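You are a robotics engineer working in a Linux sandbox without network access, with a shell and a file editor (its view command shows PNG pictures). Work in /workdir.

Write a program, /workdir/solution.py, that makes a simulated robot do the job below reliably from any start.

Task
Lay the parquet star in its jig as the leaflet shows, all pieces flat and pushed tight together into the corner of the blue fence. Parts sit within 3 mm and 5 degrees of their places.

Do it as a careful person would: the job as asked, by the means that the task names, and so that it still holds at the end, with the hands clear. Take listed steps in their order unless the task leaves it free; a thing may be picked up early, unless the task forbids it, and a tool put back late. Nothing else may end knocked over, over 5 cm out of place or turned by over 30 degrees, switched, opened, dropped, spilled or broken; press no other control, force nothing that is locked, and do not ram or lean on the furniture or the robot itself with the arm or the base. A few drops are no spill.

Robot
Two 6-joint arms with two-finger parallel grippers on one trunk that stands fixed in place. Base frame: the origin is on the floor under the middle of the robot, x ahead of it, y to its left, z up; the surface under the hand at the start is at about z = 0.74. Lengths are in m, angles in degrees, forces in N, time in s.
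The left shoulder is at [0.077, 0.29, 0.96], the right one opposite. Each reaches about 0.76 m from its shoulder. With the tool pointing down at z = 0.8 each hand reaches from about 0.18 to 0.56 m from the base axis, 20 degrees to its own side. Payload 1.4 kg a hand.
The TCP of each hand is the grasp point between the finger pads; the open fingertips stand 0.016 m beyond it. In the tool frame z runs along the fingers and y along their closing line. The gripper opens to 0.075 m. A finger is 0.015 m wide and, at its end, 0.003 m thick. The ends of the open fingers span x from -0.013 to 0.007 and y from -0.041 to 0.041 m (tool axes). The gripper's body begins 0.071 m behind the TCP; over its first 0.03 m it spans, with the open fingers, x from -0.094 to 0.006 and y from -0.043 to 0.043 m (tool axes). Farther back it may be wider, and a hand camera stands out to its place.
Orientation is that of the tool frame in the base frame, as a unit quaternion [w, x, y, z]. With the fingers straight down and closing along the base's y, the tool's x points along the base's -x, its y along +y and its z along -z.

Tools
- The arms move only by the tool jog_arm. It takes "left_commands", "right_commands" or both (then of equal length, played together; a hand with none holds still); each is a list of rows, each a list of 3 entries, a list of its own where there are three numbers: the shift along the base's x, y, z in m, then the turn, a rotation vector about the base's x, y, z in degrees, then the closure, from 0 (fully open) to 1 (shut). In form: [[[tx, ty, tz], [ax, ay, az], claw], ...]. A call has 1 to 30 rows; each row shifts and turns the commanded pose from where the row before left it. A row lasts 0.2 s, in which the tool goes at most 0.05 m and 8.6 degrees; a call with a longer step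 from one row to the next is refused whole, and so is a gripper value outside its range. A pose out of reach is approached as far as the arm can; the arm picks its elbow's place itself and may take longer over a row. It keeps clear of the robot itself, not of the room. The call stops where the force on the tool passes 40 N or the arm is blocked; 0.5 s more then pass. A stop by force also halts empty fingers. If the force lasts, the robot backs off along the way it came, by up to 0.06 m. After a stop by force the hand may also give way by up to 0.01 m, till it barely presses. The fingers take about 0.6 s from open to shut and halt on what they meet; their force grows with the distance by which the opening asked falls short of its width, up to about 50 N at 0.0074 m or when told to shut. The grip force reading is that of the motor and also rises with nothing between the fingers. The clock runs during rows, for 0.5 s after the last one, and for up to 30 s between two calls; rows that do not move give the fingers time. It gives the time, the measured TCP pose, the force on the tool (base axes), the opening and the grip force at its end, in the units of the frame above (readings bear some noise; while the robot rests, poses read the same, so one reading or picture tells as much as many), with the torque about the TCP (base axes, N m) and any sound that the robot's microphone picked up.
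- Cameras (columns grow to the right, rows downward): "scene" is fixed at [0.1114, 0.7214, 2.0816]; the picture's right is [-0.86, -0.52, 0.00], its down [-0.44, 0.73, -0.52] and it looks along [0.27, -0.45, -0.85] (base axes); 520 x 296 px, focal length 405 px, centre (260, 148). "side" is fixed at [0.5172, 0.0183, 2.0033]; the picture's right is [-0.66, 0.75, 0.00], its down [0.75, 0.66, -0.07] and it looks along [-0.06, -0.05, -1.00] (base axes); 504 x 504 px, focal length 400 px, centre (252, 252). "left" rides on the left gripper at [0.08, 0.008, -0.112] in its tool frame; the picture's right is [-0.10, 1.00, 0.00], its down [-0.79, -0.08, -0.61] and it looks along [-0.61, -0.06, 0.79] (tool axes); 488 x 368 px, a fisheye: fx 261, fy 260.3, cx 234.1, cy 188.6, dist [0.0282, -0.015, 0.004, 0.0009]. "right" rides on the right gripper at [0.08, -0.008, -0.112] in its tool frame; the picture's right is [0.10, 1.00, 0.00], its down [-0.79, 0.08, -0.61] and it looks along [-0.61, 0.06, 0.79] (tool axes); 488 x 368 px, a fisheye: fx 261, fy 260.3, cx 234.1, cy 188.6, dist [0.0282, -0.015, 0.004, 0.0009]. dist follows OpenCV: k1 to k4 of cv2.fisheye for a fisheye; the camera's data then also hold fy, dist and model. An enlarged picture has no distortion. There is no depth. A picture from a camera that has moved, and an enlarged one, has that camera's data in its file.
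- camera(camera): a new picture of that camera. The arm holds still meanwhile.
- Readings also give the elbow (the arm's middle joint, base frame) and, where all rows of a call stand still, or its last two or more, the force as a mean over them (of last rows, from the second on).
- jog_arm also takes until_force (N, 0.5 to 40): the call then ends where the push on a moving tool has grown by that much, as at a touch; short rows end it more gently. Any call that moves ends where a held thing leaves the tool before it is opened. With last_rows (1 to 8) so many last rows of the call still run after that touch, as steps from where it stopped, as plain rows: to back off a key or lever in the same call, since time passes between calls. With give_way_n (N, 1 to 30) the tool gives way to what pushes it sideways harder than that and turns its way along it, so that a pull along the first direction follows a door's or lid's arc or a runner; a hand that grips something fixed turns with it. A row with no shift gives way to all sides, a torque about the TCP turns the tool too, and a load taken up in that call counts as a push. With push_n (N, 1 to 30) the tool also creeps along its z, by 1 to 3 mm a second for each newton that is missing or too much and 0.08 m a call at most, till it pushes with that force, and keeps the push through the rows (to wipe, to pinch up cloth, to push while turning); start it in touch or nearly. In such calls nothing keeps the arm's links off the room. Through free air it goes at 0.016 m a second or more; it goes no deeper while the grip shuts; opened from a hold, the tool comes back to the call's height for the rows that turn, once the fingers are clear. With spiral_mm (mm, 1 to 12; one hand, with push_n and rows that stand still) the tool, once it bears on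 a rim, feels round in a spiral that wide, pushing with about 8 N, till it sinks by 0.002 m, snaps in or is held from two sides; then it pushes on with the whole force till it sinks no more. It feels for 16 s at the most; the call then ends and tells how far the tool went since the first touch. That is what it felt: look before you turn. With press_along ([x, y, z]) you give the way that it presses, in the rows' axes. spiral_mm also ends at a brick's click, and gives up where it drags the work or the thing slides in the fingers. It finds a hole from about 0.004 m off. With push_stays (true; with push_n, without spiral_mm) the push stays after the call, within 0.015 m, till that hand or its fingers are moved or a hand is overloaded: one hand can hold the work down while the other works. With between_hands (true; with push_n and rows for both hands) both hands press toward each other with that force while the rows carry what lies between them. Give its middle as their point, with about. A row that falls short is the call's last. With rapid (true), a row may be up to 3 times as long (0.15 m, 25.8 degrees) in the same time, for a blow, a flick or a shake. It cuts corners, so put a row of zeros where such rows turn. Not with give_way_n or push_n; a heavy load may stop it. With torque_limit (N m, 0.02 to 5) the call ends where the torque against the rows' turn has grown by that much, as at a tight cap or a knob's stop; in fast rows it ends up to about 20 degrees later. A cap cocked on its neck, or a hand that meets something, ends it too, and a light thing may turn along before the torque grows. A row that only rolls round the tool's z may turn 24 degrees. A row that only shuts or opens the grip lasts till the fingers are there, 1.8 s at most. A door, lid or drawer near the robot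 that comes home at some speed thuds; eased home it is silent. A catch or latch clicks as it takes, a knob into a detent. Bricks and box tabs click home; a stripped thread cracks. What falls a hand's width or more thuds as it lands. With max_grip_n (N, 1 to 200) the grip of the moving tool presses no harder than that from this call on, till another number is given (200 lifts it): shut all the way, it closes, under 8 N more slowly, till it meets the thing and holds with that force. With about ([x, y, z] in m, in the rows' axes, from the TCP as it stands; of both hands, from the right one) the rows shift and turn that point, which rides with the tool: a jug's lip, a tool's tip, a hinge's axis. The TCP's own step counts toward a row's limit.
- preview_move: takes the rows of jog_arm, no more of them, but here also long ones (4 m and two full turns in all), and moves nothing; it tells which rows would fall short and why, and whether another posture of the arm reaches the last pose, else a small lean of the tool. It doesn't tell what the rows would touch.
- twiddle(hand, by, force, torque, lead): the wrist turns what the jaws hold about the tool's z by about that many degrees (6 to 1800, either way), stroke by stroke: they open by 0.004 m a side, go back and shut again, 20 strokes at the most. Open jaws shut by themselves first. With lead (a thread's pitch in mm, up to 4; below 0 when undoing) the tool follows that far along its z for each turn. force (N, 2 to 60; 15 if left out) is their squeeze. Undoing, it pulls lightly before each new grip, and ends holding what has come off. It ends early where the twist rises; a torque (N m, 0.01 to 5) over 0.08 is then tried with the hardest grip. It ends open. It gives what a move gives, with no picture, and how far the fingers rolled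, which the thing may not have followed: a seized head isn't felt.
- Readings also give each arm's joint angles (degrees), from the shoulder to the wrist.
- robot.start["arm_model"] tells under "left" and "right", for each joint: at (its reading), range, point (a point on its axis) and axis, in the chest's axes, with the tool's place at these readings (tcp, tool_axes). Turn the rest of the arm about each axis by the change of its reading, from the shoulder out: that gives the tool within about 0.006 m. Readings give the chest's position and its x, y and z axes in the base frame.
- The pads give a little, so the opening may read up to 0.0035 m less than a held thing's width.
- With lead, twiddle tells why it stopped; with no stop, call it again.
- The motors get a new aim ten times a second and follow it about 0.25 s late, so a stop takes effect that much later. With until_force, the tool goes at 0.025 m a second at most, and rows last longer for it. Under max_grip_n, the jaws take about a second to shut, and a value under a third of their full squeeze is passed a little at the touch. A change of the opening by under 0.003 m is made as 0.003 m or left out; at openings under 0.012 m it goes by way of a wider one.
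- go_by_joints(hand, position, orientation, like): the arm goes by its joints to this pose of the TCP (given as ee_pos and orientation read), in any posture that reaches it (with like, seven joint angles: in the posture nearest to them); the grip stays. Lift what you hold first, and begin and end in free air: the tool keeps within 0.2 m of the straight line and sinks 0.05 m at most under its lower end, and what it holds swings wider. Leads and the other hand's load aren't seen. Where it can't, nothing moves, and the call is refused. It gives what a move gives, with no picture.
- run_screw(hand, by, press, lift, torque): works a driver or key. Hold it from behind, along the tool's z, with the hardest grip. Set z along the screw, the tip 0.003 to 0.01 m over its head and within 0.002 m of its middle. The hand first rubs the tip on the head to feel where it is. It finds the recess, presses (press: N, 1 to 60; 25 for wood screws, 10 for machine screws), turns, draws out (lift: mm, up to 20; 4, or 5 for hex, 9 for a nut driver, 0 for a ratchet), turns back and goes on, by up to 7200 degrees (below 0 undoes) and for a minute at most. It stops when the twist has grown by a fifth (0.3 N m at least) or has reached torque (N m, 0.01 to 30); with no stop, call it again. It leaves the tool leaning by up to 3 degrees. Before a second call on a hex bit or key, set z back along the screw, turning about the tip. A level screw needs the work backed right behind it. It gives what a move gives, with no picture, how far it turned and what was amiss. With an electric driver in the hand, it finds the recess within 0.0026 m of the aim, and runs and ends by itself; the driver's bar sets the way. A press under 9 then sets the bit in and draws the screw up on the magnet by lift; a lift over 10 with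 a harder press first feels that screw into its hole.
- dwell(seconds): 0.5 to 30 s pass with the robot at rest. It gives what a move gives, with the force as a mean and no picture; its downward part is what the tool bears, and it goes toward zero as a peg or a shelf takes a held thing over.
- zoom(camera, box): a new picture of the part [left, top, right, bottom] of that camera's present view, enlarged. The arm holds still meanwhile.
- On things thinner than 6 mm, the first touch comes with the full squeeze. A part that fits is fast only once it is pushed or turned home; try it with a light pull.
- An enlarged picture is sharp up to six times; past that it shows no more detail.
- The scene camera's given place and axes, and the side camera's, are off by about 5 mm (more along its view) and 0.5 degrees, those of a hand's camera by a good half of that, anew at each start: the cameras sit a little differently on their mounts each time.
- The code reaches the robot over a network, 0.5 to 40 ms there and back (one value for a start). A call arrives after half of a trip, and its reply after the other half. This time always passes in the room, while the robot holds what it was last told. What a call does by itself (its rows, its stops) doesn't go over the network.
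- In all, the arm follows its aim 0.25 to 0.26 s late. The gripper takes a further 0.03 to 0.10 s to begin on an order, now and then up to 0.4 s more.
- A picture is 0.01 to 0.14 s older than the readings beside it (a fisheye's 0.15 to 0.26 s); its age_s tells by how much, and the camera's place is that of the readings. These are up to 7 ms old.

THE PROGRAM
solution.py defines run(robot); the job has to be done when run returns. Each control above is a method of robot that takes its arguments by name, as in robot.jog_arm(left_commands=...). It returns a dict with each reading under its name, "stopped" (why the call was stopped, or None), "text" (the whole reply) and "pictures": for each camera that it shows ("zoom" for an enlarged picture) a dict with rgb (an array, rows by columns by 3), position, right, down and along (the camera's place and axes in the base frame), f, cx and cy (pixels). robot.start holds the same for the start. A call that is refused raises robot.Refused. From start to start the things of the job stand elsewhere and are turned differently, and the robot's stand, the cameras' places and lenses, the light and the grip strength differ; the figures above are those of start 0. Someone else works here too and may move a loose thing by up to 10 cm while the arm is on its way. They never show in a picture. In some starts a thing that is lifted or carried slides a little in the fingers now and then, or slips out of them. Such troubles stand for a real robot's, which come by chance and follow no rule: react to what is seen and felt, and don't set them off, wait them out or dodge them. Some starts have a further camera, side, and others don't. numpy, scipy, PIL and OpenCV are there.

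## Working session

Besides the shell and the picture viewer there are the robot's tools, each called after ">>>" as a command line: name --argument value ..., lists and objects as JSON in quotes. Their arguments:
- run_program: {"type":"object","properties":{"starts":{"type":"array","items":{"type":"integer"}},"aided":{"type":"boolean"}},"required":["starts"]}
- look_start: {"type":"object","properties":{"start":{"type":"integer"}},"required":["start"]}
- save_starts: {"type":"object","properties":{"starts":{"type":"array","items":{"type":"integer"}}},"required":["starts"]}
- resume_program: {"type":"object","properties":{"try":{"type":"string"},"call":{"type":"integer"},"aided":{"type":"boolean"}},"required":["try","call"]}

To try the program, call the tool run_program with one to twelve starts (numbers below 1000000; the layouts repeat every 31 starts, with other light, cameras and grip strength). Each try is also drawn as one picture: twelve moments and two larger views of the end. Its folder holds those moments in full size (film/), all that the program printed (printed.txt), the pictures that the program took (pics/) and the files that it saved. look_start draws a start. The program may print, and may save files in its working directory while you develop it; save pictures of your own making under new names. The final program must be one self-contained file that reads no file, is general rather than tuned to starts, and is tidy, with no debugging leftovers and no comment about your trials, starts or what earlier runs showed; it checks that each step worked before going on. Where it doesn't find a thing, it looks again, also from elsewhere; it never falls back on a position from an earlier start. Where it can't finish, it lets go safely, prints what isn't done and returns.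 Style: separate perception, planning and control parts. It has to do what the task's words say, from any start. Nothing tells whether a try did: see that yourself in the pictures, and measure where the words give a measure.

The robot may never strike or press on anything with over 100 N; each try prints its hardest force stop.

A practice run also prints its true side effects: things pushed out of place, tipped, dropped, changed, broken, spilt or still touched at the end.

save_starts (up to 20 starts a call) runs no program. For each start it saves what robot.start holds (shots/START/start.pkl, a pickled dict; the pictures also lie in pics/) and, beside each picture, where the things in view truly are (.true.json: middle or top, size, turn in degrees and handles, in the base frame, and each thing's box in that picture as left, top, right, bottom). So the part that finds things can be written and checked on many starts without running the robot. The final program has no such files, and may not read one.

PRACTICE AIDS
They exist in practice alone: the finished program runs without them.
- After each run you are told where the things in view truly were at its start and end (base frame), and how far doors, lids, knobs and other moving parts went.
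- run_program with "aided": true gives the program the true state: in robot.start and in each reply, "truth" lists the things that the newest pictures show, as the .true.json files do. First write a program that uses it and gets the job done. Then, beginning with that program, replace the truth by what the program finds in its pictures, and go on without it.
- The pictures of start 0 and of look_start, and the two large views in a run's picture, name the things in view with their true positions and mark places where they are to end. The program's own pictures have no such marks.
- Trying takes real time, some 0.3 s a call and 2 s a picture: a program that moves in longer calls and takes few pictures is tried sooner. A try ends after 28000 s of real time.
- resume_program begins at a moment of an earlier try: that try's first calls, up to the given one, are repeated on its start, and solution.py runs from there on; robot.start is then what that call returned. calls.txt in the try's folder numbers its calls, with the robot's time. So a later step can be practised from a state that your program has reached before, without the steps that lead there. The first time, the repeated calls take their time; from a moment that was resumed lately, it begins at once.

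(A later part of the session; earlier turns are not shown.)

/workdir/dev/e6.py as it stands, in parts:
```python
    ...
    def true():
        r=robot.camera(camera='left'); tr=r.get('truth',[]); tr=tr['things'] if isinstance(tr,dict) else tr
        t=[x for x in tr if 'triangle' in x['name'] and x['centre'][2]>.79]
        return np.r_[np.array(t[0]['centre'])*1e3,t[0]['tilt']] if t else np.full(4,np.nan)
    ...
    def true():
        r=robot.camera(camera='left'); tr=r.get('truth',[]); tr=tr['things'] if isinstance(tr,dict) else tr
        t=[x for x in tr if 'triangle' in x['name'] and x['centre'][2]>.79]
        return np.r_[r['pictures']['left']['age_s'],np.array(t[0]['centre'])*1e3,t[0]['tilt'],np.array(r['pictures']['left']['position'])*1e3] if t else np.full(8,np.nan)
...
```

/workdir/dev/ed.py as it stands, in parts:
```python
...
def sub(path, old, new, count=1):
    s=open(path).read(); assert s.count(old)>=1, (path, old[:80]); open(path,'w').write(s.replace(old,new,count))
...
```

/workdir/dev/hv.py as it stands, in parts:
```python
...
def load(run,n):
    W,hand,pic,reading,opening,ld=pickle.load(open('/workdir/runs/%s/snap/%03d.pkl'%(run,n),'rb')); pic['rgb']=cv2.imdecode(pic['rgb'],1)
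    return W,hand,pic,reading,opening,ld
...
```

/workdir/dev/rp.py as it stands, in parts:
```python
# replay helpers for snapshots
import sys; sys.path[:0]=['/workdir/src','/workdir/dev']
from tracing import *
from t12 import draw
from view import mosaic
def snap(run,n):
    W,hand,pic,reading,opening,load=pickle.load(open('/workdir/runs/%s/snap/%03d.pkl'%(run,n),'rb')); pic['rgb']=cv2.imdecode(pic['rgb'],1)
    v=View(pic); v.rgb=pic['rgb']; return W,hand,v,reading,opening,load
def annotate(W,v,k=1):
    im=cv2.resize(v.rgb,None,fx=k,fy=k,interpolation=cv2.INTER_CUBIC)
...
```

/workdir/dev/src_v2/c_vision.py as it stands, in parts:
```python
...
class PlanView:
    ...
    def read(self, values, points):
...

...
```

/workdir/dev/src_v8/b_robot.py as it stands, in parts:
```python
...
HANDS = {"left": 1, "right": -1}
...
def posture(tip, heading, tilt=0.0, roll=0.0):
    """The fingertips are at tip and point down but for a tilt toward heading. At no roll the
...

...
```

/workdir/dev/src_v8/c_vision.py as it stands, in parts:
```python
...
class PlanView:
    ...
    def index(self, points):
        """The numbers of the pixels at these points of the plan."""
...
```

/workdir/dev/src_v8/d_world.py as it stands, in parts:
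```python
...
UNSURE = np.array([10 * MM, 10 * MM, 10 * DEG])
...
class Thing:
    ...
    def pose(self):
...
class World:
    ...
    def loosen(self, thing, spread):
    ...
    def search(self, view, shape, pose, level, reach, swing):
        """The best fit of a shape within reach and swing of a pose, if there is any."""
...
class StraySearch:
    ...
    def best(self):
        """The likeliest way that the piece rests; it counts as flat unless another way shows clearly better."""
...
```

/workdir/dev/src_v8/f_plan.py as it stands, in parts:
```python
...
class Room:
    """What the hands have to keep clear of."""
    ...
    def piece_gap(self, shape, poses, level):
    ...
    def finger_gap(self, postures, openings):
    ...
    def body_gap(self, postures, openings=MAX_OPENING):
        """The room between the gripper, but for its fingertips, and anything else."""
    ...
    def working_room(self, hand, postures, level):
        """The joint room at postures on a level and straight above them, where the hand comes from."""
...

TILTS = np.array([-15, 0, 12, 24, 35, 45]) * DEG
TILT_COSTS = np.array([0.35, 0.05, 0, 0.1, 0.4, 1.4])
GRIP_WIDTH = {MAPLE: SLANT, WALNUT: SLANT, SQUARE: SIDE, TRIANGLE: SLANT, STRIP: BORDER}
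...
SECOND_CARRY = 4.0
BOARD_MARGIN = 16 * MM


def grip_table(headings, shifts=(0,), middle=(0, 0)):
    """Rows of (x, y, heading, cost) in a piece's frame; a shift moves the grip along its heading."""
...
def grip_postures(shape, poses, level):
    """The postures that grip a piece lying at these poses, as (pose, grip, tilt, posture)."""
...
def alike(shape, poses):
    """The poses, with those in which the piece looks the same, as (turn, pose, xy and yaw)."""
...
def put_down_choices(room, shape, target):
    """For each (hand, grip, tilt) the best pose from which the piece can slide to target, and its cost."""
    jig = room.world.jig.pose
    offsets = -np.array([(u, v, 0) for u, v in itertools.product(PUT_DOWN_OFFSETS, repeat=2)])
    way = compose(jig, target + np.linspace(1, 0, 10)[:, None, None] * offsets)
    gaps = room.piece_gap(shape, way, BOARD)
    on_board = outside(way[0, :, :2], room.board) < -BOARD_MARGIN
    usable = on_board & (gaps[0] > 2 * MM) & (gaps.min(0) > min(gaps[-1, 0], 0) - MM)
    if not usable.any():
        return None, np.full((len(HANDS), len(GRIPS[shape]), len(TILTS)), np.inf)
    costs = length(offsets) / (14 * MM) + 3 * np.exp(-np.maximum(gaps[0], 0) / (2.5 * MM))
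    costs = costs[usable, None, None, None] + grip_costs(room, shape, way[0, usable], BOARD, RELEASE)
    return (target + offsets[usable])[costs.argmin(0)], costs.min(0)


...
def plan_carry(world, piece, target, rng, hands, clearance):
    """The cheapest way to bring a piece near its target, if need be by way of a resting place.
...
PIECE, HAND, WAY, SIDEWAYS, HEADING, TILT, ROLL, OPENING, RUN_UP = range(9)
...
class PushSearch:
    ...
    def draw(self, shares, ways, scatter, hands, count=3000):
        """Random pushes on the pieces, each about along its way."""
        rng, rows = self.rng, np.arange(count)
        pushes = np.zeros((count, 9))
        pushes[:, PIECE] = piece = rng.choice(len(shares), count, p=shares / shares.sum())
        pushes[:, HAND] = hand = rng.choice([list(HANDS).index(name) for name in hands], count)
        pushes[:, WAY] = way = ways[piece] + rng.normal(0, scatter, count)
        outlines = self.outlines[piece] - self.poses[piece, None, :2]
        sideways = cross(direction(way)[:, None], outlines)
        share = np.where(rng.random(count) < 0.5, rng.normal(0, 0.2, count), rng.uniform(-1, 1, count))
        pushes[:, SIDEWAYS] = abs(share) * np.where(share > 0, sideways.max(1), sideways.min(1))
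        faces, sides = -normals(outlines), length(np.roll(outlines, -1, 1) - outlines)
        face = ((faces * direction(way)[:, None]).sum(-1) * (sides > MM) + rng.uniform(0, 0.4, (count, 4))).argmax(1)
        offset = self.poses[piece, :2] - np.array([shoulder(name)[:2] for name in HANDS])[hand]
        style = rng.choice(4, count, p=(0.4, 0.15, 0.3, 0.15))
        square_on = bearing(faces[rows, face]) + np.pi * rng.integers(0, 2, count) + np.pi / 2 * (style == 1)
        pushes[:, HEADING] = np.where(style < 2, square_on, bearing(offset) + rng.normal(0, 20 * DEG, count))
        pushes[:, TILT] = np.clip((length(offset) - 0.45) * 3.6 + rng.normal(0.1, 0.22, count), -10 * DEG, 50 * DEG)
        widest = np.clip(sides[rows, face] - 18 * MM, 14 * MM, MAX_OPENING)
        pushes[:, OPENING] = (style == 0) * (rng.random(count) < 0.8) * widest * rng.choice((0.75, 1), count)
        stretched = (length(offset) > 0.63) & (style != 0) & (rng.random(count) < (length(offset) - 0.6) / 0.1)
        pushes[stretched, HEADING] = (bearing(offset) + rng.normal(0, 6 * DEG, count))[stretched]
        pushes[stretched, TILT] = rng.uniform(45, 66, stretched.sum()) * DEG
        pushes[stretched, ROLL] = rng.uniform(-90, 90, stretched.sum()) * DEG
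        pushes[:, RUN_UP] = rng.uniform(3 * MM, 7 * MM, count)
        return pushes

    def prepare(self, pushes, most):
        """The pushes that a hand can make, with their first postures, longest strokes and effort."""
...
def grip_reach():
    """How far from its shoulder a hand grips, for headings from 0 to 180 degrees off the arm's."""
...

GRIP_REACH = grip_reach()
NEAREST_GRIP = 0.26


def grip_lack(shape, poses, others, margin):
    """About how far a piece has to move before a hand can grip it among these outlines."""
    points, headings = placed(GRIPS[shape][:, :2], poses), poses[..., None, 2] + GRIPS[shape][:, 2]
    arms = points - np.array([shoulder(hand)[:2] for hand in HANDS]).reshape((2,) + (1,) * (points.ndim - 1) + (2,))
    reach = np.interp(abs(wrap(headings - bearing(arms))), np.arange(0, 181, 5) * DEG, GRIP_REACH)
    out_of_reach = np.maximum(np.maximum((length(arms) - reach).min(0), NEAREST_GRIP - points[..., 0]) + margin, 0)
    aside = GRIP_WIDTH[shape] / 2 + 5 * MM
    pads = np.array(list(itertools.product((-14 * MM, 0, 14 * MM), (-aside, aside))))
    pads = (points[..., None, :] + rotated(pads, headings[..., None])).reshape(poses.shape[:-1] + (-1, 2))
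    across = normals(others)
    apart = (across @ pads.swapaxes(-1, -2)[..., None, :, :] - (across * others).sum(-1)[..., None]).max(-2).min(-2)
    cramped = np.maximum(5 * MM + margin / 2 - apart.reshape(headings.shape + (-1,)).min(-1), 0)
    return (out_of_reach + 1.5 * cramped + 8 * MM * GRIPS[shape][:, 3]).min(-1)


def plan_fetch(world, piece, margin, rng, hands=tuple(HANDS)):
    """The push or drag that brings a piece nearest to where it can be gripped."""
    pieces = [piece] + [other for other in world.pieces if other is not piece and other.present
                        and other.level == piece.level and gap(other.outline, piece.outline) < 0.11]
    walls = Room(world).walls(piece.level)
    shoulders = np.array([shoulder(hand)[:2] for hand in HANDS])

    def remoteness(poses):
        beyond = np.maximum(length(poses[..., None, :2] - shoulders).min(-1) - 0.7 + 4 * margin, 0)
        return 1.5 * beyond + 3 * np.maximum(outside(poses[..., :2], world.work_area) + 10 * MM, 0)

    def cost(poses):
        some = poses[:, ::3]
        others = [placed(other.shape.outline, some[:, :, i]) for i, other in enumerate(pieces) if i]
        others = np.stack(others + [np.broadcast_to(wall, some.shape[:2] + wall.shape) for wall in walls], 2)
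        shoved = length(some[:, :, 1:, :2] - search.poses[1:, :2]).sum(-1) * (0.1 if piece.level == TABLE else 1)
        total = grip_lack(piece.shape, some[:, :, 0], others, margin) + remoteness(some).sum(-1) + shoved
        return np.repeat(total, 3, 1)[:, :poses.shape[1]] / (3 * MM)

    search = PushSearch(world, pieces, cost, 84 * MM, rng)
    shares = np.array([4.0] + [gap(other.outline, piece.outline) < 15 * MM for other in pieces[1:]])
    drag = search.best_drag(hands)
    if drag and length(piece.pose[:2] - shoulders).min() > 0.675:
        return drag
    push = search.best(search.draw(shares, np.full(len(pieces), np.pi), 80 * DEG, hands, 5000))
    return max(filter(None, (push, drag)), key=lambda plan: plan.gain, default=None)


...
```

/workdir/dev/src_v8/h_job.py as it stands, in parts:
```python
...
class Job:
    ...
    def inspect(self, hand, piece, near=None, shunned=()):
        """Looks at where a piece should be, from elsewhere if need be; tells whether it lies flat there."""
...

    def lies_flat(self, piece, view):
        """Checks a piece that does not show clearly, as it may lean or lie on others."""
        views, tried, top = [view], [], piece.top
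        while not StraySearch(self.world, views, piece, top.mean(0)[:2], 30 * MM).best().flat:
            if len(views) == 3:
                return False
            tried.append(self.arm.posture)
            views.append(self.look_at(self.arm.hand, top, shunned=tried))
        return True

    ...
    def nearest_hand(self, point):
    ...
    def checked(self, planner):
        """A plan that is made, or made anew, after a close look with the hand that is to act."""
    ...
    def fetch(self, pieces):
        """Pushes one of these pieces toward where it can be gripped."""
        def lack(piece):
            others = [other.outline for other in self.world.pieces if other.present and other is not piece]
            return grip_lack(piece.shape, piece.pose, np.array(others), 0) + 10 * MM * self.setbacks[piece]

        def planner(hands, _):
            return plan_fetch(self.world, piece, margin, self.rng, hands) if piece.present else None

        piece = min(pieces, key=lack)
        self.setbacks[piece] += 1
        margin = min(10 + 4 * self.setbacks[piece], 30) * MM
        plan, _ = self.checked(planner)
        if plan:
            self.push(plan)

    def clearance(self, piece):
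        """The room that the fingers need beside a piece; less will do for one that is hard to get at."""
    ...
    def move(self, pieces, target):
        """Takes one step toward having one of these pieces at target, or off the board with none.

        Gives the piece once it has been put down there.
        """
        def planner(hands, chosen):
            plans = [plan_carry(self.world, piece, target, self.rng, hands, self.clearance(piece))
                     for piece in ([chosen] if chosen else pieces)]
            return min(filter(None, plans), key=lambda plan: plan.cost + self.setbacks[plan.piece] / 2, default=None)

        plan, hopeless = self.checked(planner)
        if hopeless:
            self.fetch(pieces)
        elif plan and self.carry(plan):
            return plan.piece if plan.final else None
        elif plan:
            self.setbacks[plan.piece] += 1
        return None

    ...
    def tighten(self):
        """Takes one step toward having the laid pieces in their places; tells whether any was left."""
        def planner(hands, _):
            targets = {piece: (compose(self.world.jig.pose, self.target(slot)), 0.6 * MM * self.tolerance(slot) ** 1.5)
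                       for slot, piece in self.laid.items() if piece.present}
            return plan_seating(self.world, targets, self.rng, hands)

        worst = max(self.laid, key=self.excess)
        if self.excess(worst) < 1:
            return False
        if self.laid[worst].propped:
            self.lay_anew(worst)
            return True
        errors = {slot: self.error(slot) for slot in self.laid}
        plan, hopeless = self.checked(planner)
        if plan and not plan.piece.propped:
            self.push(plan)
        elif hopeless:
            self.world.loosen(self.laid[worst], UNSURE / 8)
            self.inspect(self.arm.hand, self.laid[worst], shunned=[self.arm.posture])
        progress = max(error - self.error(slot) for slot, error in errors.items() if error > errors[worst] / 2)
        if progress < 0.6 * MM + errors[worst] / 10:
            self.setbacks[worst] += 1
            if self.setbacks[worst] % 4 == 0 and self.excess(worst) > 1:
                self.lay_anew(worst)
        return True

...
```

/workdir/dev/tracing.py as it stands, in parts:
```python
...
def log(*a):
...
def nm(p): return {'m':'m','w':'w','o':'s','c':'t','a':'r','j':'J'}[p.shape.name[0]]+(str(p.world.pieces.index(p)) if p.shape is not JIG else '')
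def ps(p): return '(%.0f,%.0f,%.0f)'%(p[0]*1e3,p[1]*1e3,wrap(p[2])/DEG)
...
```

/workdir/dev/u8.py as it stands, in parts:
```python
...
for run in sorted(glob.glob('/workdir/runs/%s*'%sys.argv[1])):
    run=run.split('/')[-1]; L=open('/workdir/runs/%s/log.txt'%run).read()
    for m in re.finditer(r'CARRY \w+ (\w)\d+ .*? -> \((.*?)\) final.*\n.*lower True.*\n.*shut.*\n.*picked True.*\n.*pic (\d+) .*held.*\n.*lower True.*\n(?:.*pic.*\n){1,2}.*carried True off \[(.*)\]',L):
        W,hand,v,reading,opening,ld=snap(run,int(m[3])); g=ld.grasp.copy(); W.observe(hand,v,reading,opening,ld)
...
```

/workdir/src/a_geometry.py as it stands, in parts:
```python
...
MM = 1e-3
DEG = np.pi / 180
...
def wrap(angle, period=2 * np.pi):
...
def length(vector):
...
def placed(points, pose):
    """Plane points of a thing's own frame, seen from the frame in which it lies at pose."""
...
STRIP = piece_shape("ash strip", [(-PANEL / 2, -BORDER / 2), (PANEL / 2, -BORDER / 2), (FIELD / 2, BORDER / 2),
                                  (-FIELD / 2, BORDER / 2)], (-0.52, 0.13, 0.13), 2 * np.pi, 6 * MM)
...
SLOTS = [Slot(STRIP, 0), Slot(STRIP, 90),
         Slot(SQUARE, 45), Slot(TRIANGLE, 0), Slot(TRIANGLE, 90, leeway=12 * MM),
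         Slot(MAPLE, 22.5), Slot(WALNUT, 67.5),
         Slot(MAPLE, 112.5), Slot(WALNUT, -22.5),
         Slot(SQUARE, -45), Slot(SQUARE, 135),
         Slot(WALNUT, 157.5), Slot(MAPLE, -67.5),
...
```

```bash
cd /workdir/dev; cat ed.py; python - <<'E'
from ed import *
sub(F,'''TILTS = np.array([-15, 0, 12, 24, 35, 45]) * DEG
TILT_COSTS = np.array([0.35, 0.05, 0, 0.1, 0.4, 1.4])''','''TILTS = np.array([-24, -15, 0, 12, 24, 35, 45]) * DEG
TILT_COSTS = np.array([2, 0.35, 0.05, 0, 0.1, 0.4, 1.4])''')
sub(F,'''        pushes[stretched, ROLL] = rng.uniform(-90, 90, stretched.sum()) * DEG
''','''        pushes[stretched, ROLL] = rng.uniform(-90, 90, stretched.sum()) * DEG
        by_trunk = (style > 1) & (rng.uniform(0, 40 * MM, count) > self.poses[piece, 0] - NEAREST_GRIP)
        pushes[by_trunk, HEADING] = rng.normal(0, 25 * DEG, by_trunk.sum())
        pushes[by_trunk, TILT] = rng.uniform(-28, -10, by_trunk.sum()) * DEG
''')
sub(F,'''GRIP_REACH = grip_reach()
NEAREST_GRIP = 0.26
''','''GRIP_REACH = grip_reach()
''')
sub(F,'''BOARD_MARGIN = 16 * MM
''','''BOARD_MARGIN = 16 * MM
# How near to the trunk a hand grips at any heading, and how much nearer when it heads away from it.
NEAREST_GRIP, LEAN_BACK = 0.26, 0.065
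''')
sub(F,'''    out_of_reach = np.maximum(np.maximum((length(arms) - reach).min(0), NEAREST_GRIP - points[..., 0]) + margin, 0)
''','''    too_near = NEAREST_GRIP - LEAN_BACK * np.maximum(np.cos(headings), 0) - points[..., 0]
    out_of_reach = np.maximum(np.maximum((length(arms) - reach).min(0), too_near) + margin, 0)
''')
sub(F,'''    push = search.best(search.draw(shares, np.full(len(pieces), np.pi), 80 * DEG, hands, 5000))
''','''    ways = np.full(len(pieces), np.pi * (piece.pose[0] > NEAREST_GRIP))
    push = search.best(search.draw(shares, ways, 80 * DEG, hands, 5000))
''')
E
cat > /tmp/t1.py <<'E'
import sys; sys.path[:0]=['/workdir/dev']
from rp import *
import time
W=pickle.load(open('/workdir/runs/063_start190/world.pkl','rb'))
rng=np.random.default_rng(0)
p=W.pieces[7]
slot=SLOTS[13]
for i in range(5):
    t=time.time(); c=plan_carry(W,p,slot.pose,rng,tuple(HANDS),2.5*MM)
    print(ps(p.pose),'carry',c and (c.hand,c.posture[3:]/DEG,c.final,c.cost),time.time()-t)
    if c: break
    t=time.time(); f=plan_fetch(W,p,14*MM,rng)
    print(' fetch',f and (f.hand,f.posture[:3],f.posture[3:]/DEG,f.stroke,f.gain,ps(f.outcome[p])),time.time()-t)
    if f: W.state[p.index]=f.outcome[p]
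E
python /tmp/t1.py
```

```text
A,B,C,D,E,F,G,H=['/workdir/src/'+n for n in 'a_geometry.py b_robot.py c_vision.py d_world.py e_slide.py f_plan.py g_control.py h_job.py'.split()]
def sub(path, old, new, count=1):
    s=open(path).read(); assert s.count(old)>=1, (path, old[:80]); open(path,'w').write(s.replace(old,new,count))
def between(path, start, end, new):
    s=open(path).read(); i=s.index(start); j=s.index(end,i) if end else len(s); open(path,'w').write(s[:i]+new+s[j:])
(212,79,75) carry None 0.0048675537109375
 fetch ('left', array([0.22, 0.13, 0.75]), array([ -2.58, -15.21,   0.  ]), array([ 0.03, -0.05]), 6.702140211501088, '(216,50,42)') 1.0604770183563232
(216,50,42) carry ('left', array([379.92, -15.  ,   0.  ]), True, np.float64(2.747048748635586)) 0.12993121147155762
```

```bash
cd /workdir/dev; cat > t_near.py <<'E'
import sys; sys.path[:0]=['/workdir/dev']
from rp import *
import time, copy
W0=pickle.load(open('/workdir/runs/063_start190/world.pkl','rb'))
rng=np.random.default_rng(int(sys.argv[1]))
lo,hi=float(sys.argv[2]),float(sys.argv[3])
cases={7:13,8:14,10:15,6:16,12:18}
res=[]
for k in range(int(sys.argv[4])):
    W=pickle.load(open('/workdir/runs/063_start190/world.pkl','rb'))
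    i=rng.choice(list(cases)); p=W.pieces[i]; slot=SLOTS[cases[i]]
    for j in cases:
        if j!=i: W.pieces[j].present=False
    while True:
        pose=np.array([rng.uniform(lo,hi),rng.uniform(-.45,.45),rng.uniform(-3.14,3.14)])
        if Room(W,but=p).piece_gap(p.shape,pose[None],TABLE)[0]>0.012 and placed(p.shape.outline,pose)[:,0].min()>lo-.025: break
    W.state[p.index]=pose
    W.work_area=cv2.convexHull(np.float32(np.vstack([W.work_area,p.outline])))[:,0].astype(float)
    tr=[ps(p.pose)]
    for n in range(8):
        c=plan_carry(W,p,slot.pose,rng,tuple(HANDS),2.5*MM)
        if c: tr.append('CARRY t%.0f %s'%(c.posture[4]/DEG,c.final)); break
        f=plan_fetch(W,p,min(14+4*n,30)*MM,rng)
        if f: W.state[p.index]=f.outcome[p]; tr.append(ps(p.pose))
        else: tr.append('-')
    print(nm(p),*tr,flush=True)
E
grep -n "def note_area" -A8 ../src/d_world.py; (python t_near.py 1 0.19 0.23 25 > /tmp/n1.txt &  python t_near.py 2 0.17 0.2 20 > /tmp/n2.txt; wait); cat /tmp/n1.txt; echo; cat /tmp/n2.txt
```

```text
210:    def note_area(self):
211-        self.spots += [corner for piece in self.pieces if piece.present for corner in piece.outline]
212-        self.spots += list(placed(BOARD_OUTLINE, self.jig.pose))
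213-
214-    def level_at(self, point):
215-        return BOARD if self.jig and outside(point, placed(BOARD_OUTLINE, self.jig.pose)) < 0 else TABLE
216-
217-    def prisms(self, but=None):
218-        """The outlines and heights of all that lies about; a lost piece counts till it has been sought."""
Traceback (most recent call last):
  File "/workdir/dev/t_near.py", line 18, in <module>
    W.work_area=cv2.convexHull(np.float32(np.vstack([W.work_area,p.outline])))[:,0].astype(float)
    ^^^^^^^^^^^
AttributeError: property 'work_area' of 'World' object has no setter
Traceback (most recent call last):
  File "/workdir/dev/t_near.py", line 18, in <module>
    W.work_area=cv2.convexHull(np.float32(np.vstack([W.work_area,p.outline])))[:,0].astype(float)
    ^^^^^^^^^^^
AttributeError: property 'work_area' of 'World' object has no setter
```

```bash
cd /workdir/dev; sed -i 's/    W.work_area=.*/    W.spots+=list(p.outline)/' t_near.py; sed -n 200,210p ../src/d_world.py; (python t_near.py 1 0.19 0.23 25 > /tmp/n1.txt &  python t_near.py 2 0.17 0.2 20 > /tmp/n2.txt; wait); cat /tmp/n1.txt; echo; cat /tmp/n2.txt
```

```text
    @property
    def things(self):
        return [thing for thing in [self.jig, *self.pieces] if thing and thing.present]

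    @property
    def work_area(self):
        """A polygon that lies on the table for certain, as it spans what has been seen lying there."""
        return cv2.convexHull(np.float32(self.spots))[:, 0].astype(float)

    def note_area(self):
s10 (228,-320,161) CARRY t-15 True
s10 (202,-69,118) CARRY t-24 True
m7 (220,-323,-67) CARRY t0 True
t6 (221,35,-145) - - (224,32,-154) - (228,27,-168) CARRY t-15 False
s10 (219,-423,-95) CARRY t-15 True
t6 (224,224,-109) (230,198,-133) CARRY t-15 False
r12 (201,307,104) (221,340,125) (237,350,136) - (242,355,138) - - - -
s10 (228,91,-17) - - - - - - - -
s10 (215,-173,-147) CARRY t-15 True
s10 (221,-409,151) CARRY t-15 True
m7 (192,-60,116) (207,-42,152) CARRY t-15 True
s10 (220,344,-2) CARRY t-15 True
t6 (221,-378,-39) CARRY t0 True
r12 (220,-67,114) CARRY t-24 False
m7 (226,180,-152) CARRY t-15 True
s10 (206,-182,-179) CARRY t-15 True
t6 (211,-140,-36) CARRY t-15 True
w8 (212,24,101) (220,40,127) - (224,47,138) - (232,60,138) - - -
w8 (213,233,-90) (226,253,-57) CARRY t-15 True
t6 (222,96,-65) (224,130,-37) - - (227,137,-22) - - - -
m7 (193,-124,104) (201,-72,147) CARRY t-15 True
t6 (226,-328,78) (249,-359,52) CARRY t0 True
m7 (204,-204,45) CARRY t-15 True
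m7 (212,-47,-119) CARRY t-24 True
r12 (229,-364,-84) CARRY t-15 True

r12 (198,-26,70) (202,-75,57) (254,-133,85) CARRY t12 True
w8 (179,-69,-87) (177,-8,-78) - - - - (184,35,-29) (191,54,-18) (209,125,-14)
m7 (171,71,-70) - - (168,99,-50) (170,105,-39) (176,117,-18) - - -
r12 (190,-198,-95) (195,-237,-98) (213,-275,-116) (244,-284,-130) CARRY t0 False
w8 (181,-155,81) (183,-196,51) (198,-223,18) CARRY t-15 True
w8 (197,416,-5) (215,386,-14) CARRY t-24 False
t6 (187,95,85) (182,62,53) - - - - - - -
s10 (183,368,-80) - - - - - - - -
w8 (184,315,-139) (191,300,-163) - - - (195,316,-156) (201,293,-168) (225,364,-154) CARRY t-15 True
r12 (196,85,110) (208,104,119) (249,143,98) CARRY t-24 False
s10 (194,-240,1) CARRY t-15 True
m7 (171,-104,-110) (168,-145,-145) (176,-164,-166) (192,-95,-146) CARRY t-24 True
r12 (184,-28,89) (183,40,97) (194,81,117) (236,105,104) (246,175,101) (276,227,87) CARRY t12 True
m7 (180,-267,88) (187,-217,111) (205,-197,154) CARRY t-15 True
w8 (189,-3,-125) (187,-18,-141) (199,-48,-167) CARRY t-15 True
t6 (177,183,54) (178,165,15) - - - - - - -
t6 (189,144,-69) (180,151,-54) - - - - - - -
t6 (200,-53,69) (219,-110,28) CARRY t-15 True
r12 (192,307,95) (200,362,112) (219,404,133) (242,372,133) - (245,381,137) - - -
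m7 (179,256,55) (176,239,38) (183,223,15) - - - - - -
```

```bash
cd /workdir/dev; cat > /tmp/t1.py <<'E'
import sys; sys.path[:0]=['/workdir/dev']
from rp import *
np.set_printoptions(linewidth=200)
for i,pose in [(10,(.228,.091,-17)),(8,(.232,.06,138)),(6,(.227,.137,-22)),(12,(.242,.355,138))]:
    W=pickle.load(open('/workdir/runs/063_start190/world.pkl','rb'))
    p=W.pieces[i]
    for j in (7,8,10,6,12):
        if j!=i: W.pieces[j].present=False
    W.state[p.index]=np.array(pose)*(1,1,DEG)
    R=Room(W,but=p); poses=alike(p.shape,p.pose)[:,0]
    P=grip_postures(p.shape,poses,TABLE)[0]
    print(nm(p))
    for g in range(len(P)):
        if np.cos(P[g,0,3])<0.3: continue
        print(' h',round(wrap(P[g,0,3])/DEG),'L',R.working_room('left',P[g],TABLE)/DEG,'R',R.working_room('right',P[g],TABLE)/DEG)
        print('    fing',R.finger_gap(P[g],GRIP_WIDTH[p.shape]+.006)*1e3,'body',R.body_gap(P[g],GRIP_WIDTH[p.shape]+.006)*1e3)
E
python /tmp/t1.py; sed -n 217,232p ../src/d_world.py
```

```text
s10
 h -17 L [  6.93   4.96   0.28  -6.18 -13.71 -16.22 -16.22] R [  5.98   4.11   0.46  -4.27 -11.56 -16.22 -16.22]
    fing [-14.76 -13.73 -11.71 -13.21 -14.78 -16.7  -19.38] body [ 0.74 48.37 73.5  71.58 66.72 51.01 24.3 ]
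 h -17 L [  3.81   1.85  -1.92  -6.16 -13.68 -16.22 -16.22] R [  2.86   1.01  -2.61  -5.78 -11.47 -16.22 -16.22]
    fing [-27.9  -26.86 -24.84 -22.47 -20.19 -19.   -19.42] body [ 0.74 48.37 73.5  71.58 66.72 51.01 24.3 ]
w8
 h -64 L [  0.76  -0.14  -1.83  -3.3   -4.99  -6.72 -13.57] R [ -6.64  -8.68 -13.36 -18.15 -23.85 -29.88 -36.02]
    fing [-14.1  -13.13 -12.6  -14.05 -15.65 -17.63 -18.06] body [19.74 48.37 73.5  71.58 66.72 51.01 24.3 ]
 h -20 L [  8.01   6.08   0.4   -6.16 -13.69 -16.22 -16.22] R [  7.09   5.22   1.58  -4.52 -11.8  -16.22 -16.22]
    fing [-2.46 -1.48  0.43 -0.99 -2.48 -4.3  -6.83] body [ 0.74 48.37 73.5  71.58 66.72 51.01 24.3 ]
t6
 h -22 L [  6.28   4.36   0.18  -6.31 -13.83 -28.86 -40.18] R [  5.37   3.57   0.06  -3.76 -11.03 -16.22 -16.22]
    fing [ -8.56  -8.56 -10.29  -9.94  -9.7   -8.97  -9.42] body [ 0.74 48.37 73.5  71.58 66.72 51.01 24.3 ]
r12
 h -42 L [  4.21   2.69  -0.19  -8.86 -17.48 -19.03 -13.77] R [-17.65 -17.65 -17.64 -17.64 -17.63 -19.81 -26.72]
    fing [-30.65 -23.82 -17.22 -12.83 -10.32  -9.01  -9.48] body [12.74 48.37 73.5  71.58 66.72 51.01 24.3 ]
 h -42 L [  1.    -0.5   -3.32 -12.28 -18.61 -17.37 -13.27] R [-17.65 -17.65 -17.64 -17.64 -17.63 -20.37 -27.4 ]
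    fing [-13.28  -5.82   0.78   5.17   7.68   8.99   8.52] body [12.74 48.37 73.5  71.58 66.72 51.01 24.3 ]
 h -42 L [  7.42   5.89   2.96  -4.84 -15.4  -19.52 -17.04] R [-17.65 -17.65 -17.64 -17.64 -17.64 -19.22 -26.  ]
    fing [-27.2  -26.42 -24.9  -26.03 -27.22 -27.01 -27.48] body [12.74 48.37 73.5  71.58 66.72 51.01 24.3 ]
 h -42 L [ -2.19  -3.67  -6.43 -14.96 -18.69 -14.65 -15.83] R [-17.65 -17.65 -17.64 -17.64 -18.91 -20.9  -28.05]
    fing [ 4.72 12.18 18.78 23.17 25.68 26.99 26.52] body [12.74 48.37 73.5  71.58 66.72 51.01 24.3 ]
    def prisms(self, but=None):
        """The outlines and heights of all that lies about; a lost piece counts till it has been sought."""
        return ([(placed(BOARD_OUTLINE, self.jig.pose), BOARD)]
                + [(placed(fence, self.jig.pose), BOARD + FENCE_HEIGHT) for fence in FENCES]
                + [(piece.outline, piece.level + THICKNESS) for piece in self.pieces
                   if piece is not but and (piece.present or (self.is_missing(piece) and not piece.searches))])

    def ground(self, points, but):
        return np.max([np.where(outside(points, outline) < 0, top, TABLE) for outline, top in self.prisms(but)], 0)

    def count(self, shape):
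        return sum(piece.shape is shape and (piece.present or piece.in_hand) for piece in self.pieces)

    def is_missing(self, piece):
        """Whether a piece that was known for sure has gone, with no other found in its stead."""
        gone = not (piece.present or piece.in_hand)
```

```bash
cd /workdir/dev; sed -i 's/if j!=i: W.pieces\[j\].present=False/if j!=i: W.pieces[j].present=False; W.pieces[j].searches=1/' t_near.py; (python t_near.py 1 0.19 0.23 40 > /tmp/n1.txt &  python t_near.py 2 0.17 0.2 30 > /tmp/n2.txt; wait); cat /tmp/n1.txt | grep -v "^[a-z0-9]* ([-0-9,]*) CARRY"; echo; cat /tmp/n2.txt
```

```text
t6 (194,-386,62) (207,-423,20) CARRY t0 True
w8 (204,236,115) (212,254,147) CARRY t-24 False
t6 (209,-238,48) (227,-194,32) CARRY t0 True
m7 (206,108,68) (215,86,37) CARRY t-15 True
s10 (200,284,-12) (208,358,-5) (214,381,5) CARRY t-24 False
t6 (210,-245,72) (223,-274,28) CARRY t-15 True
r12 (218,399,90) (259,384,71) CARRY t12 True
r12 (199,140,-81) (211,195,-65) (253,220,-79) CARRY t0 True
m7 (198,274,61) (211,248,20) CARRY t-24 True
w8 (202,-119,-106) (215,-134,-137) CARRY t-15 True
r12 (208,-311,-89) (234,-290,-67) CARRY t0 True
t6 (209,-284,82) (224,-315,30) CARRY t-15 True
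r12 (204,406,104) (223,431,125) (238,438,133) CARRY t-15 False
r12 (204,416,86) (254,404,66) CARRY t12 True
r12 (210,347,96) (230,374,116) (243,388,126) CARRY t0 False
s10 (205,366,101) (211,349,88) CARRY t-24 False
m7 (207,382,-81) (217,410,-44) CARRY t-24 True

r12 (198,-26,70) (208,-43,60) (241,-62,77) CARRY t45 False
w8 (176,-410,-80) (211,-368,-35) CARRY t-15 True
w8 (174,245,-77) - - - - - - - -
r12 (194,74,112) (215,105,115) (251,160,97) CARRY t-15 False
w8 (200,-450,-144) CARRY t0 True
w8 (188,-56,93) (192,-2,132) (216,45,156) CARRY t-15 True
r12 (171,-368,-93) (209,-363,-70) CARRY t-15 True
r12 (183,144,-89) - - - - - - - -
m7 (196,-217,9) CARRY t-15 True
s10 (191,-49,117) (208,19,91) CARRY t-15 True
w8 (199,187,75) (209,154,26) CARRY t-15 True
m7 (188,-74,-127) (200,-95,-163) CARRY t-15 True
m7 (194,-262,-160) CARRY t-15 True
s10 (190,353,-8) - - - - (193,362,7) (199,339,-9) (205,354,10) (226,283,10)
s10 (189,-416,-74) CARRY t-15 True
r12 (190,185,-99) - - - - - - - (197,118,-111)
m7 (184,-163,53) (199,-189,17) CARRY t-15 True
s10 (184,4,-49) (185,-42,-87) (197,32,-94) CARRY t-24 False
w8 (185,-144,-85) (194,-99,-38) CARRY t-24 True
s10 (196,81,120) (198,122,102) (214,190,79) CARRY t-15 True
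s10 (175,185,-96) - - - - - - - -
t6 (189,-171,-20) CARRY t-24 False
m7 (174,281,-99) - - - - - - - -
m7 (170,416,-114) (190,392,-158) (197,364,-169) - (207,439,-153) CARRY t-15 True
r12 (199,-214,-76) (233,-183,-59) CARRY t0 True
w8 (186,47,-60) (200,64,-31) CARRY t-24 True
r12 (195,25,-73) (215,49,-57) CARRY t-24 False
t6 (199,449,-123) CARRY t-15 False
r12 (185,113,-82) - (186,188,-77) (189,251,-65) (210,278,-43) CARRY t-24 False
m7 (196,-214,149) CARRY t-15 True
```

```bash
cd /workdir; ls shots | wc -l; python - <<'E'
import json,glob,numpy as np,re
out=[]
for d in glob.glob('shots/*'):
    th={}
    for f in glob.glob(d+'/pics/*.true.json')+glob.glob(d+'/*.true.json'):
        j=json.load(open(f))
        for t in (j if isinstance(j,list) else j.get('things',[])):
            p=t.get('middle') or t.get('top')
            th[t['name']]=p
    if th:
        n=min(th,key=lambda k:th[k][0]); out.append((th[n][0],int(d.split('/')[-1]),int(d.split('/')[-1])%31,n,th[n]))
for o in sorted(out)[:14]: print(o)
print(len(out))
E
grep -ho "+[mwstr][0-9]*([12][0-9][0-9],[-0-9]*,[-0-9]*)" runs/0[4-6]*/log.txt | sed 's/.*(//' | sort -n | head -20
```

```text
31
211,86,78)
223,289,40)
224,288,40)
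228,35,64)
229,34,65)
234,-320,85)
235,-319,85)
235,496,72)
237,-215,28)
237,495,71)
238,-214,28)
250,-70,84)
250,361,72)
251,-69,84)
252,-320,60)
253,-196,108)
253,-202,78)
255,-202,78)
256,253,40)
259,-238,61)Traceback (most recent call last):
  File "<stdin>", line 11, in <module>
  File "<stdin>", line 11, in <lambda>
TypeError: 'NoneType' object is not subscriptable
```

```bash
cd /workdir/dev; cat st1.py; python st1.py 063 055; grep -n "BOARD_OUTLINE =\|^BORDER\|^SIDE\|FENCES =\|PANEL" ../src/a_geometry.py | head; grep -h "CARRY\|put" ../runs/063_start19[4-7]/log.txt | grep " r[0-9]" | head -30
```

```text
import glob,re,sys,numpy as np
np.set_printoptions(suppress=True,precision=1,linewidth=200)
R={}
for f in sorted(sum([glob.glob('/workdir/runs/%s*/log.txt'%k) for k in sys.argv[1:]],[])):
    L=open(f).read().split('\n'); cur=None
    for l in L:
        m=re.search(r'CARRY (\w+) r\d+ \S+ \((.*?)\) open \d+ -> \((.*?)\) final',l)
        if 'CARRY' in l: cur=m; held=None; prop=False
        if cur and 'held' in l and 'pic' in l: held=re.search(r'held (.*)',l)[1]
        if cur and 'PROPPED' in l: prop=True
        m=re.search(r'carried True off \[(.*)\]',l)
        if m and cur:
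            g=np.array(cur[3].split(','),float); off=np.array(m[1].split(),float)
            k=('A' if g[0]>-80 else 'D') if abs(abs(g[2])-90)<5 else ('B' if g[1]>-80 else 'C')
            if k in 'AD': off=off[::-1]; g=g[[1,0,2]]
            R.setdefault(k,[]).append(np.r_[g[:2],off])
            if k=='D': print(f[14:27],cur[1],cur[2],g,off,held,'PROP'*prop)
for k,v in sorted(R.items()):
    v=np.array(v); print(k,len(v),'goal len',np.unique(v[:,0],return_counts=True),'lengthwise',np.percentile(v[:,2],[0,10,50,90,100]),'lateral',np.percentile(v[:,3],[0,10,50,90,100]))
055_start172/ right 618,-204,746 h-106 t-15 r0 [-130. -247.  -90.] [8.4 3.4] 0.64 [ 0.07  0.73 -0.77] -0.3 
055_start173/ left 387,281,744 h91 t0 r0 [-127. -247.  -90.] [4.4 4.3] 0.84 [-0.29  0.3   0.96] -0.5 
055_start174/ left 391,-166,747 h-34 t24 r0 [-127. -243.  -90.] [1.5 0.4] 0.78 [-1.01 -0.11 -0.98] -0.1 
055_start175/ right 588,-191,747 h81 t24 r0 [-127. -243.  -90.] [-0.3 -2.6] 0.85 [-0.04 -0.18 -0.49] 0.2 
055_start176/ right 420,-186,746 h-25 t12 r0 [-127. -243.  -90.] [0.7 2.2] 0.82 [ 0.26 -0.03  0.82] 0.2 
055_start177/ left 576,256,748 h-82 t35 r0 [-127. -243.  -90.] [ 3.4 -1.3] 0.65 [ 0.14  0.06 -1.63] -0.7 
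055_start178/ left 604,355,746 h-107 t-15 r0 [-127. -243.  -90.] [0.8 3.3] 0.92 [ 0.43 -0.   -0.44] 0.9 
055_start179/ right 359,-202,746 h116 t12 r0 [-127. -243.  -90.] [-4.8  0.6] 0.90 [-1.47 -0.06  3.21] 0.6 
055_start180/ right 596,-344,746 h108 t-15 r0 [-127. -243.  -90.] [3.  1.7] 0.96 [ 0.14 -0.12  0.06] 0.5 
055_start181/ left 457,0,760 h-127 t35 r0 [-130.  -89.   90.] [ 8.  -2.8] 0.78 [-6.23 -0.25  6.47] -0.6 
055_start181/ right 335,-161,746 h-55 t12 r0 [-127. -243.  -90.] [-1.2  1.6] 0.91 [-0.12 -0.13  0.36] -0.6 
055_start182/ left 418,152,747 h29 t24 r0 [-127. -243.  -90.] [ 1.4 -2.1] 0.92 [-0.72 -0.02 -0.01] -0.2 
055_start184/ right 609,-171,748 h71 t35 r0 [-127. -243.  -90.] [-2.9  1.8] 0.59 [-2.25  0.19  0.92] -0.2 
063_start191/ right 481,-83,760 h-55 t35 r0 [-151. -109.   90.] [0.  0.1] 0.81 [-0.9   0.05 -0.86] -0.7 
063_start191/ left 623,296,748 h-46 t35 r0 [-127. -244.  -90.] [2.5 3.9] 0.87 [-0.62 -0.67  0.35] -0.0 
063_start192/ left 650,400,749 h-48 t45 r0 [-127. -244.  -90.] [-0.1  0.7] 0.92 [-0.94 -0.   -1.54] -0.0 
063_start193/ left 331,260,746 h60 t12 r0 [-127. -244.  -90.] [-1.  -2.3] 0.84 [-0.21 -0.    0.92] -1.1 
063_start194/ left 635,286,748 h48 t35 r0 [-127. -248.  -90.] [5.4 1.1] 0.87 [ 2.23 -0.16 -0.42] -0.2 PROP
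063_start194/ left 350,-149,759 h-90 t24 r0 [-127. -248.  -90.] [ 3.8 -2. ] 0.92 [ 0.01 -0.05  0.66] -0.3 
063_start195/ left 605,185,748 h-78 t35 r0 [-127. -244.  -90.] [3.7 1.5] 0.79 [ 0.16  0.15 -2.1 ] -0.0 
063_start196/ right 354,-225,746 h-59 t12 r0 [-127. -244.  -90.] [2. 1.] 0.85 [-0.58 -0.02  0.94] -0.9 
063_start197/ left 638,278,748 h-55 t35 r0 [-127. -244.  -90.] [5.7 5.6] 0.72 [ 0.95  0.3  -0.35] -0.2 PROP
063_start197/ right 357,-72,758 h85 t-15 r0 [-127. -244.  -90.] [-0.3  1.3] 0.87 [ 0.69 -0.11 -3.58] -0.4 
063_start198/ right 587,-194,747 h79 t24 r0 [-127. -244.  -90.] [-2.7  0.1] 0.91 [ 0.2   0.24 -1.97] -0.4 
063_start199/ right 335,-148,744 h-40 t0 r0 [-127. -244.  -90.] [ 4.6 -0.5] 0.72 [-1.42  1.04 -0.41] -2.0 
063_start200/ left 578,338,747 h-65 t24 r0 [-127. -244.  -90.] [5.8 1. ] 0.74 [-0.35 -0.16 -0.21] -0.1 PROP
063_start200/ right 295,58,758 h92 t12 r0 [-127. -244.  -90.] [ 2.8 -1.1] 0.81 [-1.41  0.1  -3.58] -2.3 
063_start201/ right 611,-289,748 h64 t35 r0 [-127. -248.  -90.] [-2.3 -4.2] 0.64 [ 1.57  0.03 -0.48] 0.2 
A 22 goal len (array([-136., -133., -130.]), array([ 1,  4, 17])) lengthwise [-3.1 -2.   0.8  4.3 11.2] lateral [-8.2 -2.6  0.2  1.9  2.2]
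B 24 goal len (array([-169., -159., -151., -145., -140.]), array([ 3,  1,  3, 13,  4])) lengthwise [-5.7 -2.2 -0.3  0.8  1.2] lateral [-2.  -1.4 -0.1  2.   3.6]
C 24 goal len (array([-181., -169., -133., -130., -127.]), array([ 2,  1,  1, 19,  1])) lengthwise [-5.6 -5.   0.1  3.3  6.5] lateral [-4.4 -2.5 -0.1  2.2  4.6]
D 28 goal len (array([-151., -130., -127.]), array([ 1,  2, 25])) lengthwise [-4.8 -2.4  1.7  5.7  8.4] lateral [-4.2 -2.4  0.8  3.5  5.6]
32:SIDE = 55 * MM
34:BORDER = 28 * MM
36:PANEL = FIELD + 2 * BORDER
244:STRIP = piece_shape("ash strip", [(-PANEL / 2, -BORDER / 2), (PANEL / 2, -BORDER / 2), (FIELD / 2, BORDER / 2),
251:BOARD_OUTLINE = box(-BOARD_REACH, FENCE_WIDTH, -BOARD_REACH, FENCE_WIDTH)
252:FENCES = (box(0, FENCE_WIDTH, -BOARD_REACH, FENCE_WIDTH), box(-BOARD_REACH, 0, 0, FENCE_WIDTH))
272:        scale = np.ptp(STRIP.outline[:, 0]) / PANEL if shape is STRIP else 1 - PLAY / BORDER
274:        self.pose = np.r_[(distance * direction(angle) - PANEL / 2) * scale, yaw]
  72 CARRY right r17 (482,-445,-87) (482,-445,747 h-87 t24 r0) open 46 -> (-29,-130,90) final cost 1.6
 121 CARRY left r9 (371,467,1) (374,467,748 h1 t35 r0) open 46 -> (-181,-126,-65) STAGE cost 7.4
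 132 CARRY left r3 (567,159,-89) (567,156,748 h-89 t35 r0) open 46 -> (-224,-143,-90) STAGE cost 7.3
 145 CARRY left r9 (368,467,1) (351,467,747 h1 t24 r0) open 46 -> (-211,-147,-79) STAGE cost 7.9
 158 CARRY left r3 (580,160,-89) (580,157,748 h-89 t35 r0) open 46 -> (-231,-141,-88) STAGE cost 8.0
 189 CARRY right r3 (365,-164,-87) (365,-165,758 h93 t12 r0) open 46 -> (-140,-26,-180) final cost 2.3
 224 CARRY right s19 (426,-643,12) (426,-642,746 h-78 t12 r0) open 73 -> (-64,-70,90) final cost 1.5
 251 CARRY right t13 (521,-630,-23) (524,-625,747 h-23 t24 r0) open 57 -> (-56,-130,90) final cost 1.6
 277 CARRY right t10 (709,-366,168) (711,-374,749 h-12 t45 r0) open 57 -> (-133,-56,-180) final cost 2.7
 310 CARRY right m14 (387,-451,105) (386,-450,746 h-52 t12 r0) open 57 -> (-98,-111,-158) final cost 2.0
 490 CARRY left w7 (389,228,91) (390,226,748 h-67 t35 r0) open 57 -> (-121,-83,67) final cost 3.2
 563 CARRY right m0 (392,95,87) (392,96,747 h109 t24 r0) open 57 -> (-152,-83,-68) final cost 1.3
 594 CARRY right w15 (333,-337,24) (332,-338,746 h47 t12 r0) open 57 -> (-83,-155,-22) final cost 1.5
 657 CARRY right s16 (287,-30,42) (285,-32,744 h42 t0 r0) open 71 -> (-70,-196,90) final cost 1.7
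 704 CARRY left s1 (465,159,77) (465,159,747 h-13 t24 r0) open 73 -> (-202,-64,0) final cost 1.5
 739 CARRY right w18 (280,-183,126) (280,-180,744 h-77 t0 r0) open 57 -> (-174,-114,157) final cost 1.6
 797 CARRY right m5 (312,100,68) (312,99,746 h91 t12 r0) open 57 -> (-114,-177,-68) final cost 1.4
 847 CARRY right m20 (279,-460,122) (279,-459,746 h-80 t12 r0) open 57 -> (-177,-152,-158) final cost 1.5
 909 CARRY right w6 (304,227,76) (304,229,748 h98 t35 r0) open 57 -> (-149,-187,67) final cost 2.5
 966 CARRY right s11 (675,-521,3) (679,-521,749 h3 t45 r0) open 73 -> (-202,-196,90) final cost 3.1
1009 CARRY left t2 (509,300,71) (502,301,746 h71 t12 r0) open 57 -> (-241,96,51) STAGE cost 6.5
1033 CARRY right t2 (349,68,52) (344,72,746 h52 t12 r0) open 57 -> (-121,-225,0) final cost 2.2
1067 CARRY left t8 (363,355,-5) (364,361,747 h-5 t24 r0) open 57 -> (-225,-124,-90) final cost 2.5
1184 CARRY right r12 (589,-449,-82) (589,-451,748 h-82 t35 r0) open 46 -> (-130,-244,0) final cost 1.9
1363 CARRY left r4 (645,297,48) (635,286,748 h48 t35 r0) open 46 -> (-248,-127,-90) final cost 3.0
1416 CARRY right r4 (349,-148,-90) (349,-149,758 h90 t12 r0) open 41 -> (-244,-127,-90) final cost 1.8
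1448 CARRY left r4 (350,-149,-90) (350,-149,759 h-90 t24 r0) open 39 -> (-248,-127,-90) final cost 2.1
 128 CARRY right r12 (507,-430,-96) (508,-429,746 h-96 t12 r0) open 46 -> (-26,-130,90) final cost 1.4
 176 CARRY left r2 (545,200,-93) (545,199,746 h87 t12 r0) open 46 -> (-140,-26,-180) final cost 2.4
 211 CARRY right s16 (346,-312,78) (346,-313,746 h78 t12 r0) open 73 -> (-64,-70,0) final cost 1.5
```

```bash
cd /workdir/dev; python - <<'E'
from ed import *
sub(F,'''    costs = length(offsets) / (14 * MM) + 3 * np.exp(-np.maximum(gaps[0], 0) / (2.5 * MM))
''','''    spare = np.maximum(gaps[0], 0) - STRIP_DOUBT * (shape is STRIP)
    costs = length(offsets) / (14 * MM) + 3 * np.exp(-spare / (2.5 * MM))
''')
sub(F,'''BOARD_MARGIN = 16 * MM
''','''BOARD_MARGIN = 16 * MM
# A strip's ends are far from the fingers, so they need more room where it is put down.
STRIP_DOUBT = 4 * MM
''')
sub(H,'''        plan, _ = self.checked(planner)
        if plan:
            self.push(plan)

    def clearance''','''        plan, hopeless = self.checked(planner)
        if plan:
            self.push(plan)
        elif hopeless and piece.present:
            self.look_again(self.nearest_hand(piece.pose), piece)

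    def clearance''')
sub(H,'''            self.world.loosen(self.laid[worst], UNSURE / 8)
            self.inspect(self.arm.hand, self.laid[worst], shunned=[self.arm.posture])
''','''            self.look_again(self.arm.hand, self.laid[worst])
''')
sub(H,'''    def lies_flat(self, piece, view):''','''    def look_again(self, hand, piece):
        """Measures a piece anew from elsewhere, when nothing can be done for it as it seems to lie."""
        self.world.loosen(piece, UNSURE / 8)
        self.inspect(hand, piece, shunned=[self.arms[hand].posture])

    def lies_flat(self, piece, view):''')
E
cat > /tmp/t1.py <<'E'
import sys; sys.path[:0]=['/workdir/dev']
from rp import *
import re
for run in ['063_start194','063_start197','063_start200','063_start193','063_start196']:
    L=open('/workdir/runs/%s/log.txt'%run).read().split('\n'); n=0
    for l in L:
        m=re.search(r'pic (\d+)',l)
        if m: n=int(m[1])
        m=re.search(r'CARRY (\w+) r(\d+) .*-> \((.*?)\) final',l)
        if m:
            W=snap(run,n)[0]; p=W.pieces[int(m[2])]; g=np.array(m[3].split(','),float)
            slot=min((s for s in SLOTS if s.shape is STRIP),key=lambda s:length(s.pose[:2]*1e3-g[:2]))
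            tg=slot.pose-((slot.leeway,0,0) if slot.leeway else 0)
            c=plan_carry(W,p,tg,np.random.default_rng(0),(m[1],),2.5*MM)
            print(run,SLOTS.index(slot),g,'->',c and (ps(c.goal),c.final,round(c.cost,1)))
E
python /tmp/t1.py; cat sol_dev.py
```

```text
063_start194 0 [ -29. -130.   90.] -> ('(-29,-133,90)', True, np.float64(1.8))
063_start194 1 [-140.  -26. -180.] -> ('(-145,-26,-180)', True, np.float64(3.1))
063_start194 18 [-130. -244.    0.] -> ('(-133,-244,0)', True, np.float64(2.0))
063_start194 19 [-248. -127.  -90.] -> ('(-248,-127,-90)', True, np.float64(4.3))
063_start194 19 [-244. -127.  -90.] -> ('(-248,-127,-90)', True, np.float64(2.9))
063_start194 19 [-248. -127.  -90.] -> ('(-248,-127,-90)', True, np.float64(3.1))
063_start197 0 [ -26. -130.   90.] -> ('(-29,-133,90)', True, np.float64(2.0))
063_start197 1 [-145.  -26. -180.] -> ('(-145,-26,-180)', True, np.float64(2.6))
063_start197 18 [-133. -241.    0.] -> ('(-133,-241,0)', True, np.float64(1.8))
063_start197 19 [-244. -127.  -90.] -> ('(-248,-130,-90)', True, np.float64(2.9))
063_start197 19 [-244. -127.  -90.] -> ('(-248,-130,-90)', True, np.float64(3.5))
063_start200 0 [ -26. -130.   90.] -> ('(-26,-133,90)', True, np.float64(1.6))
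063_start200 1 [-145.  -26. -180.] -> ('(-151,-26,-180)', True, np.float64(3.2))
063_start200 18 [-130. -244.    0.] -> ('(-133,-244,0)', True, np.float64(2.0))
063_start200 19 [-244. -127.  -90.] -> ('(-248,-127,-90)', True, np.float64(3.2))
063_start200 19 [-244. -127.  -90.] -> ('(-248,-127,-90)', True, np.float64(3.3))
063_start193 0 [ -29. -130.   90.] -> ('(-29,-133,90)', True, np.float64(3.4))
063_start193 1 [-145.  -26. -180.] -> ('(-151,-26,-180)', True, np.float64(2.6))
063_start193 18 [-130. -244.    0.] -> ('(-133,-244,0)', True, np.float64(2.1))
063_start193 19 [-244. -127.  -90.] -> ('(-248,-130,-90)', True, np.float64(2.5))
063_start196 0 [ -62. -130.   90.] -> ('(-62,-133,90)', True, np.float64(5.4))
063_start196 1 [-145.  -26. -180.] -> ('(-151,-26,-180)', True, np.float64(3.3))
063_start196 18 [-130. -244.    0.] -> ('(-133,-244,0)', True, np.float64(2.9))
063_start196 19 [-244. -127.  -90.] -> ('(-248,-130,-90)', True, np.float64(2.1))
063_start196 18 [-127. -244.    0.] -> ('(-127,-248,0)', True, np.float64(3.0))
import sys; sys.path[:0]=['/workdir/dev','/workdir/src']
import real
def run(robot): real.go(robot)
```

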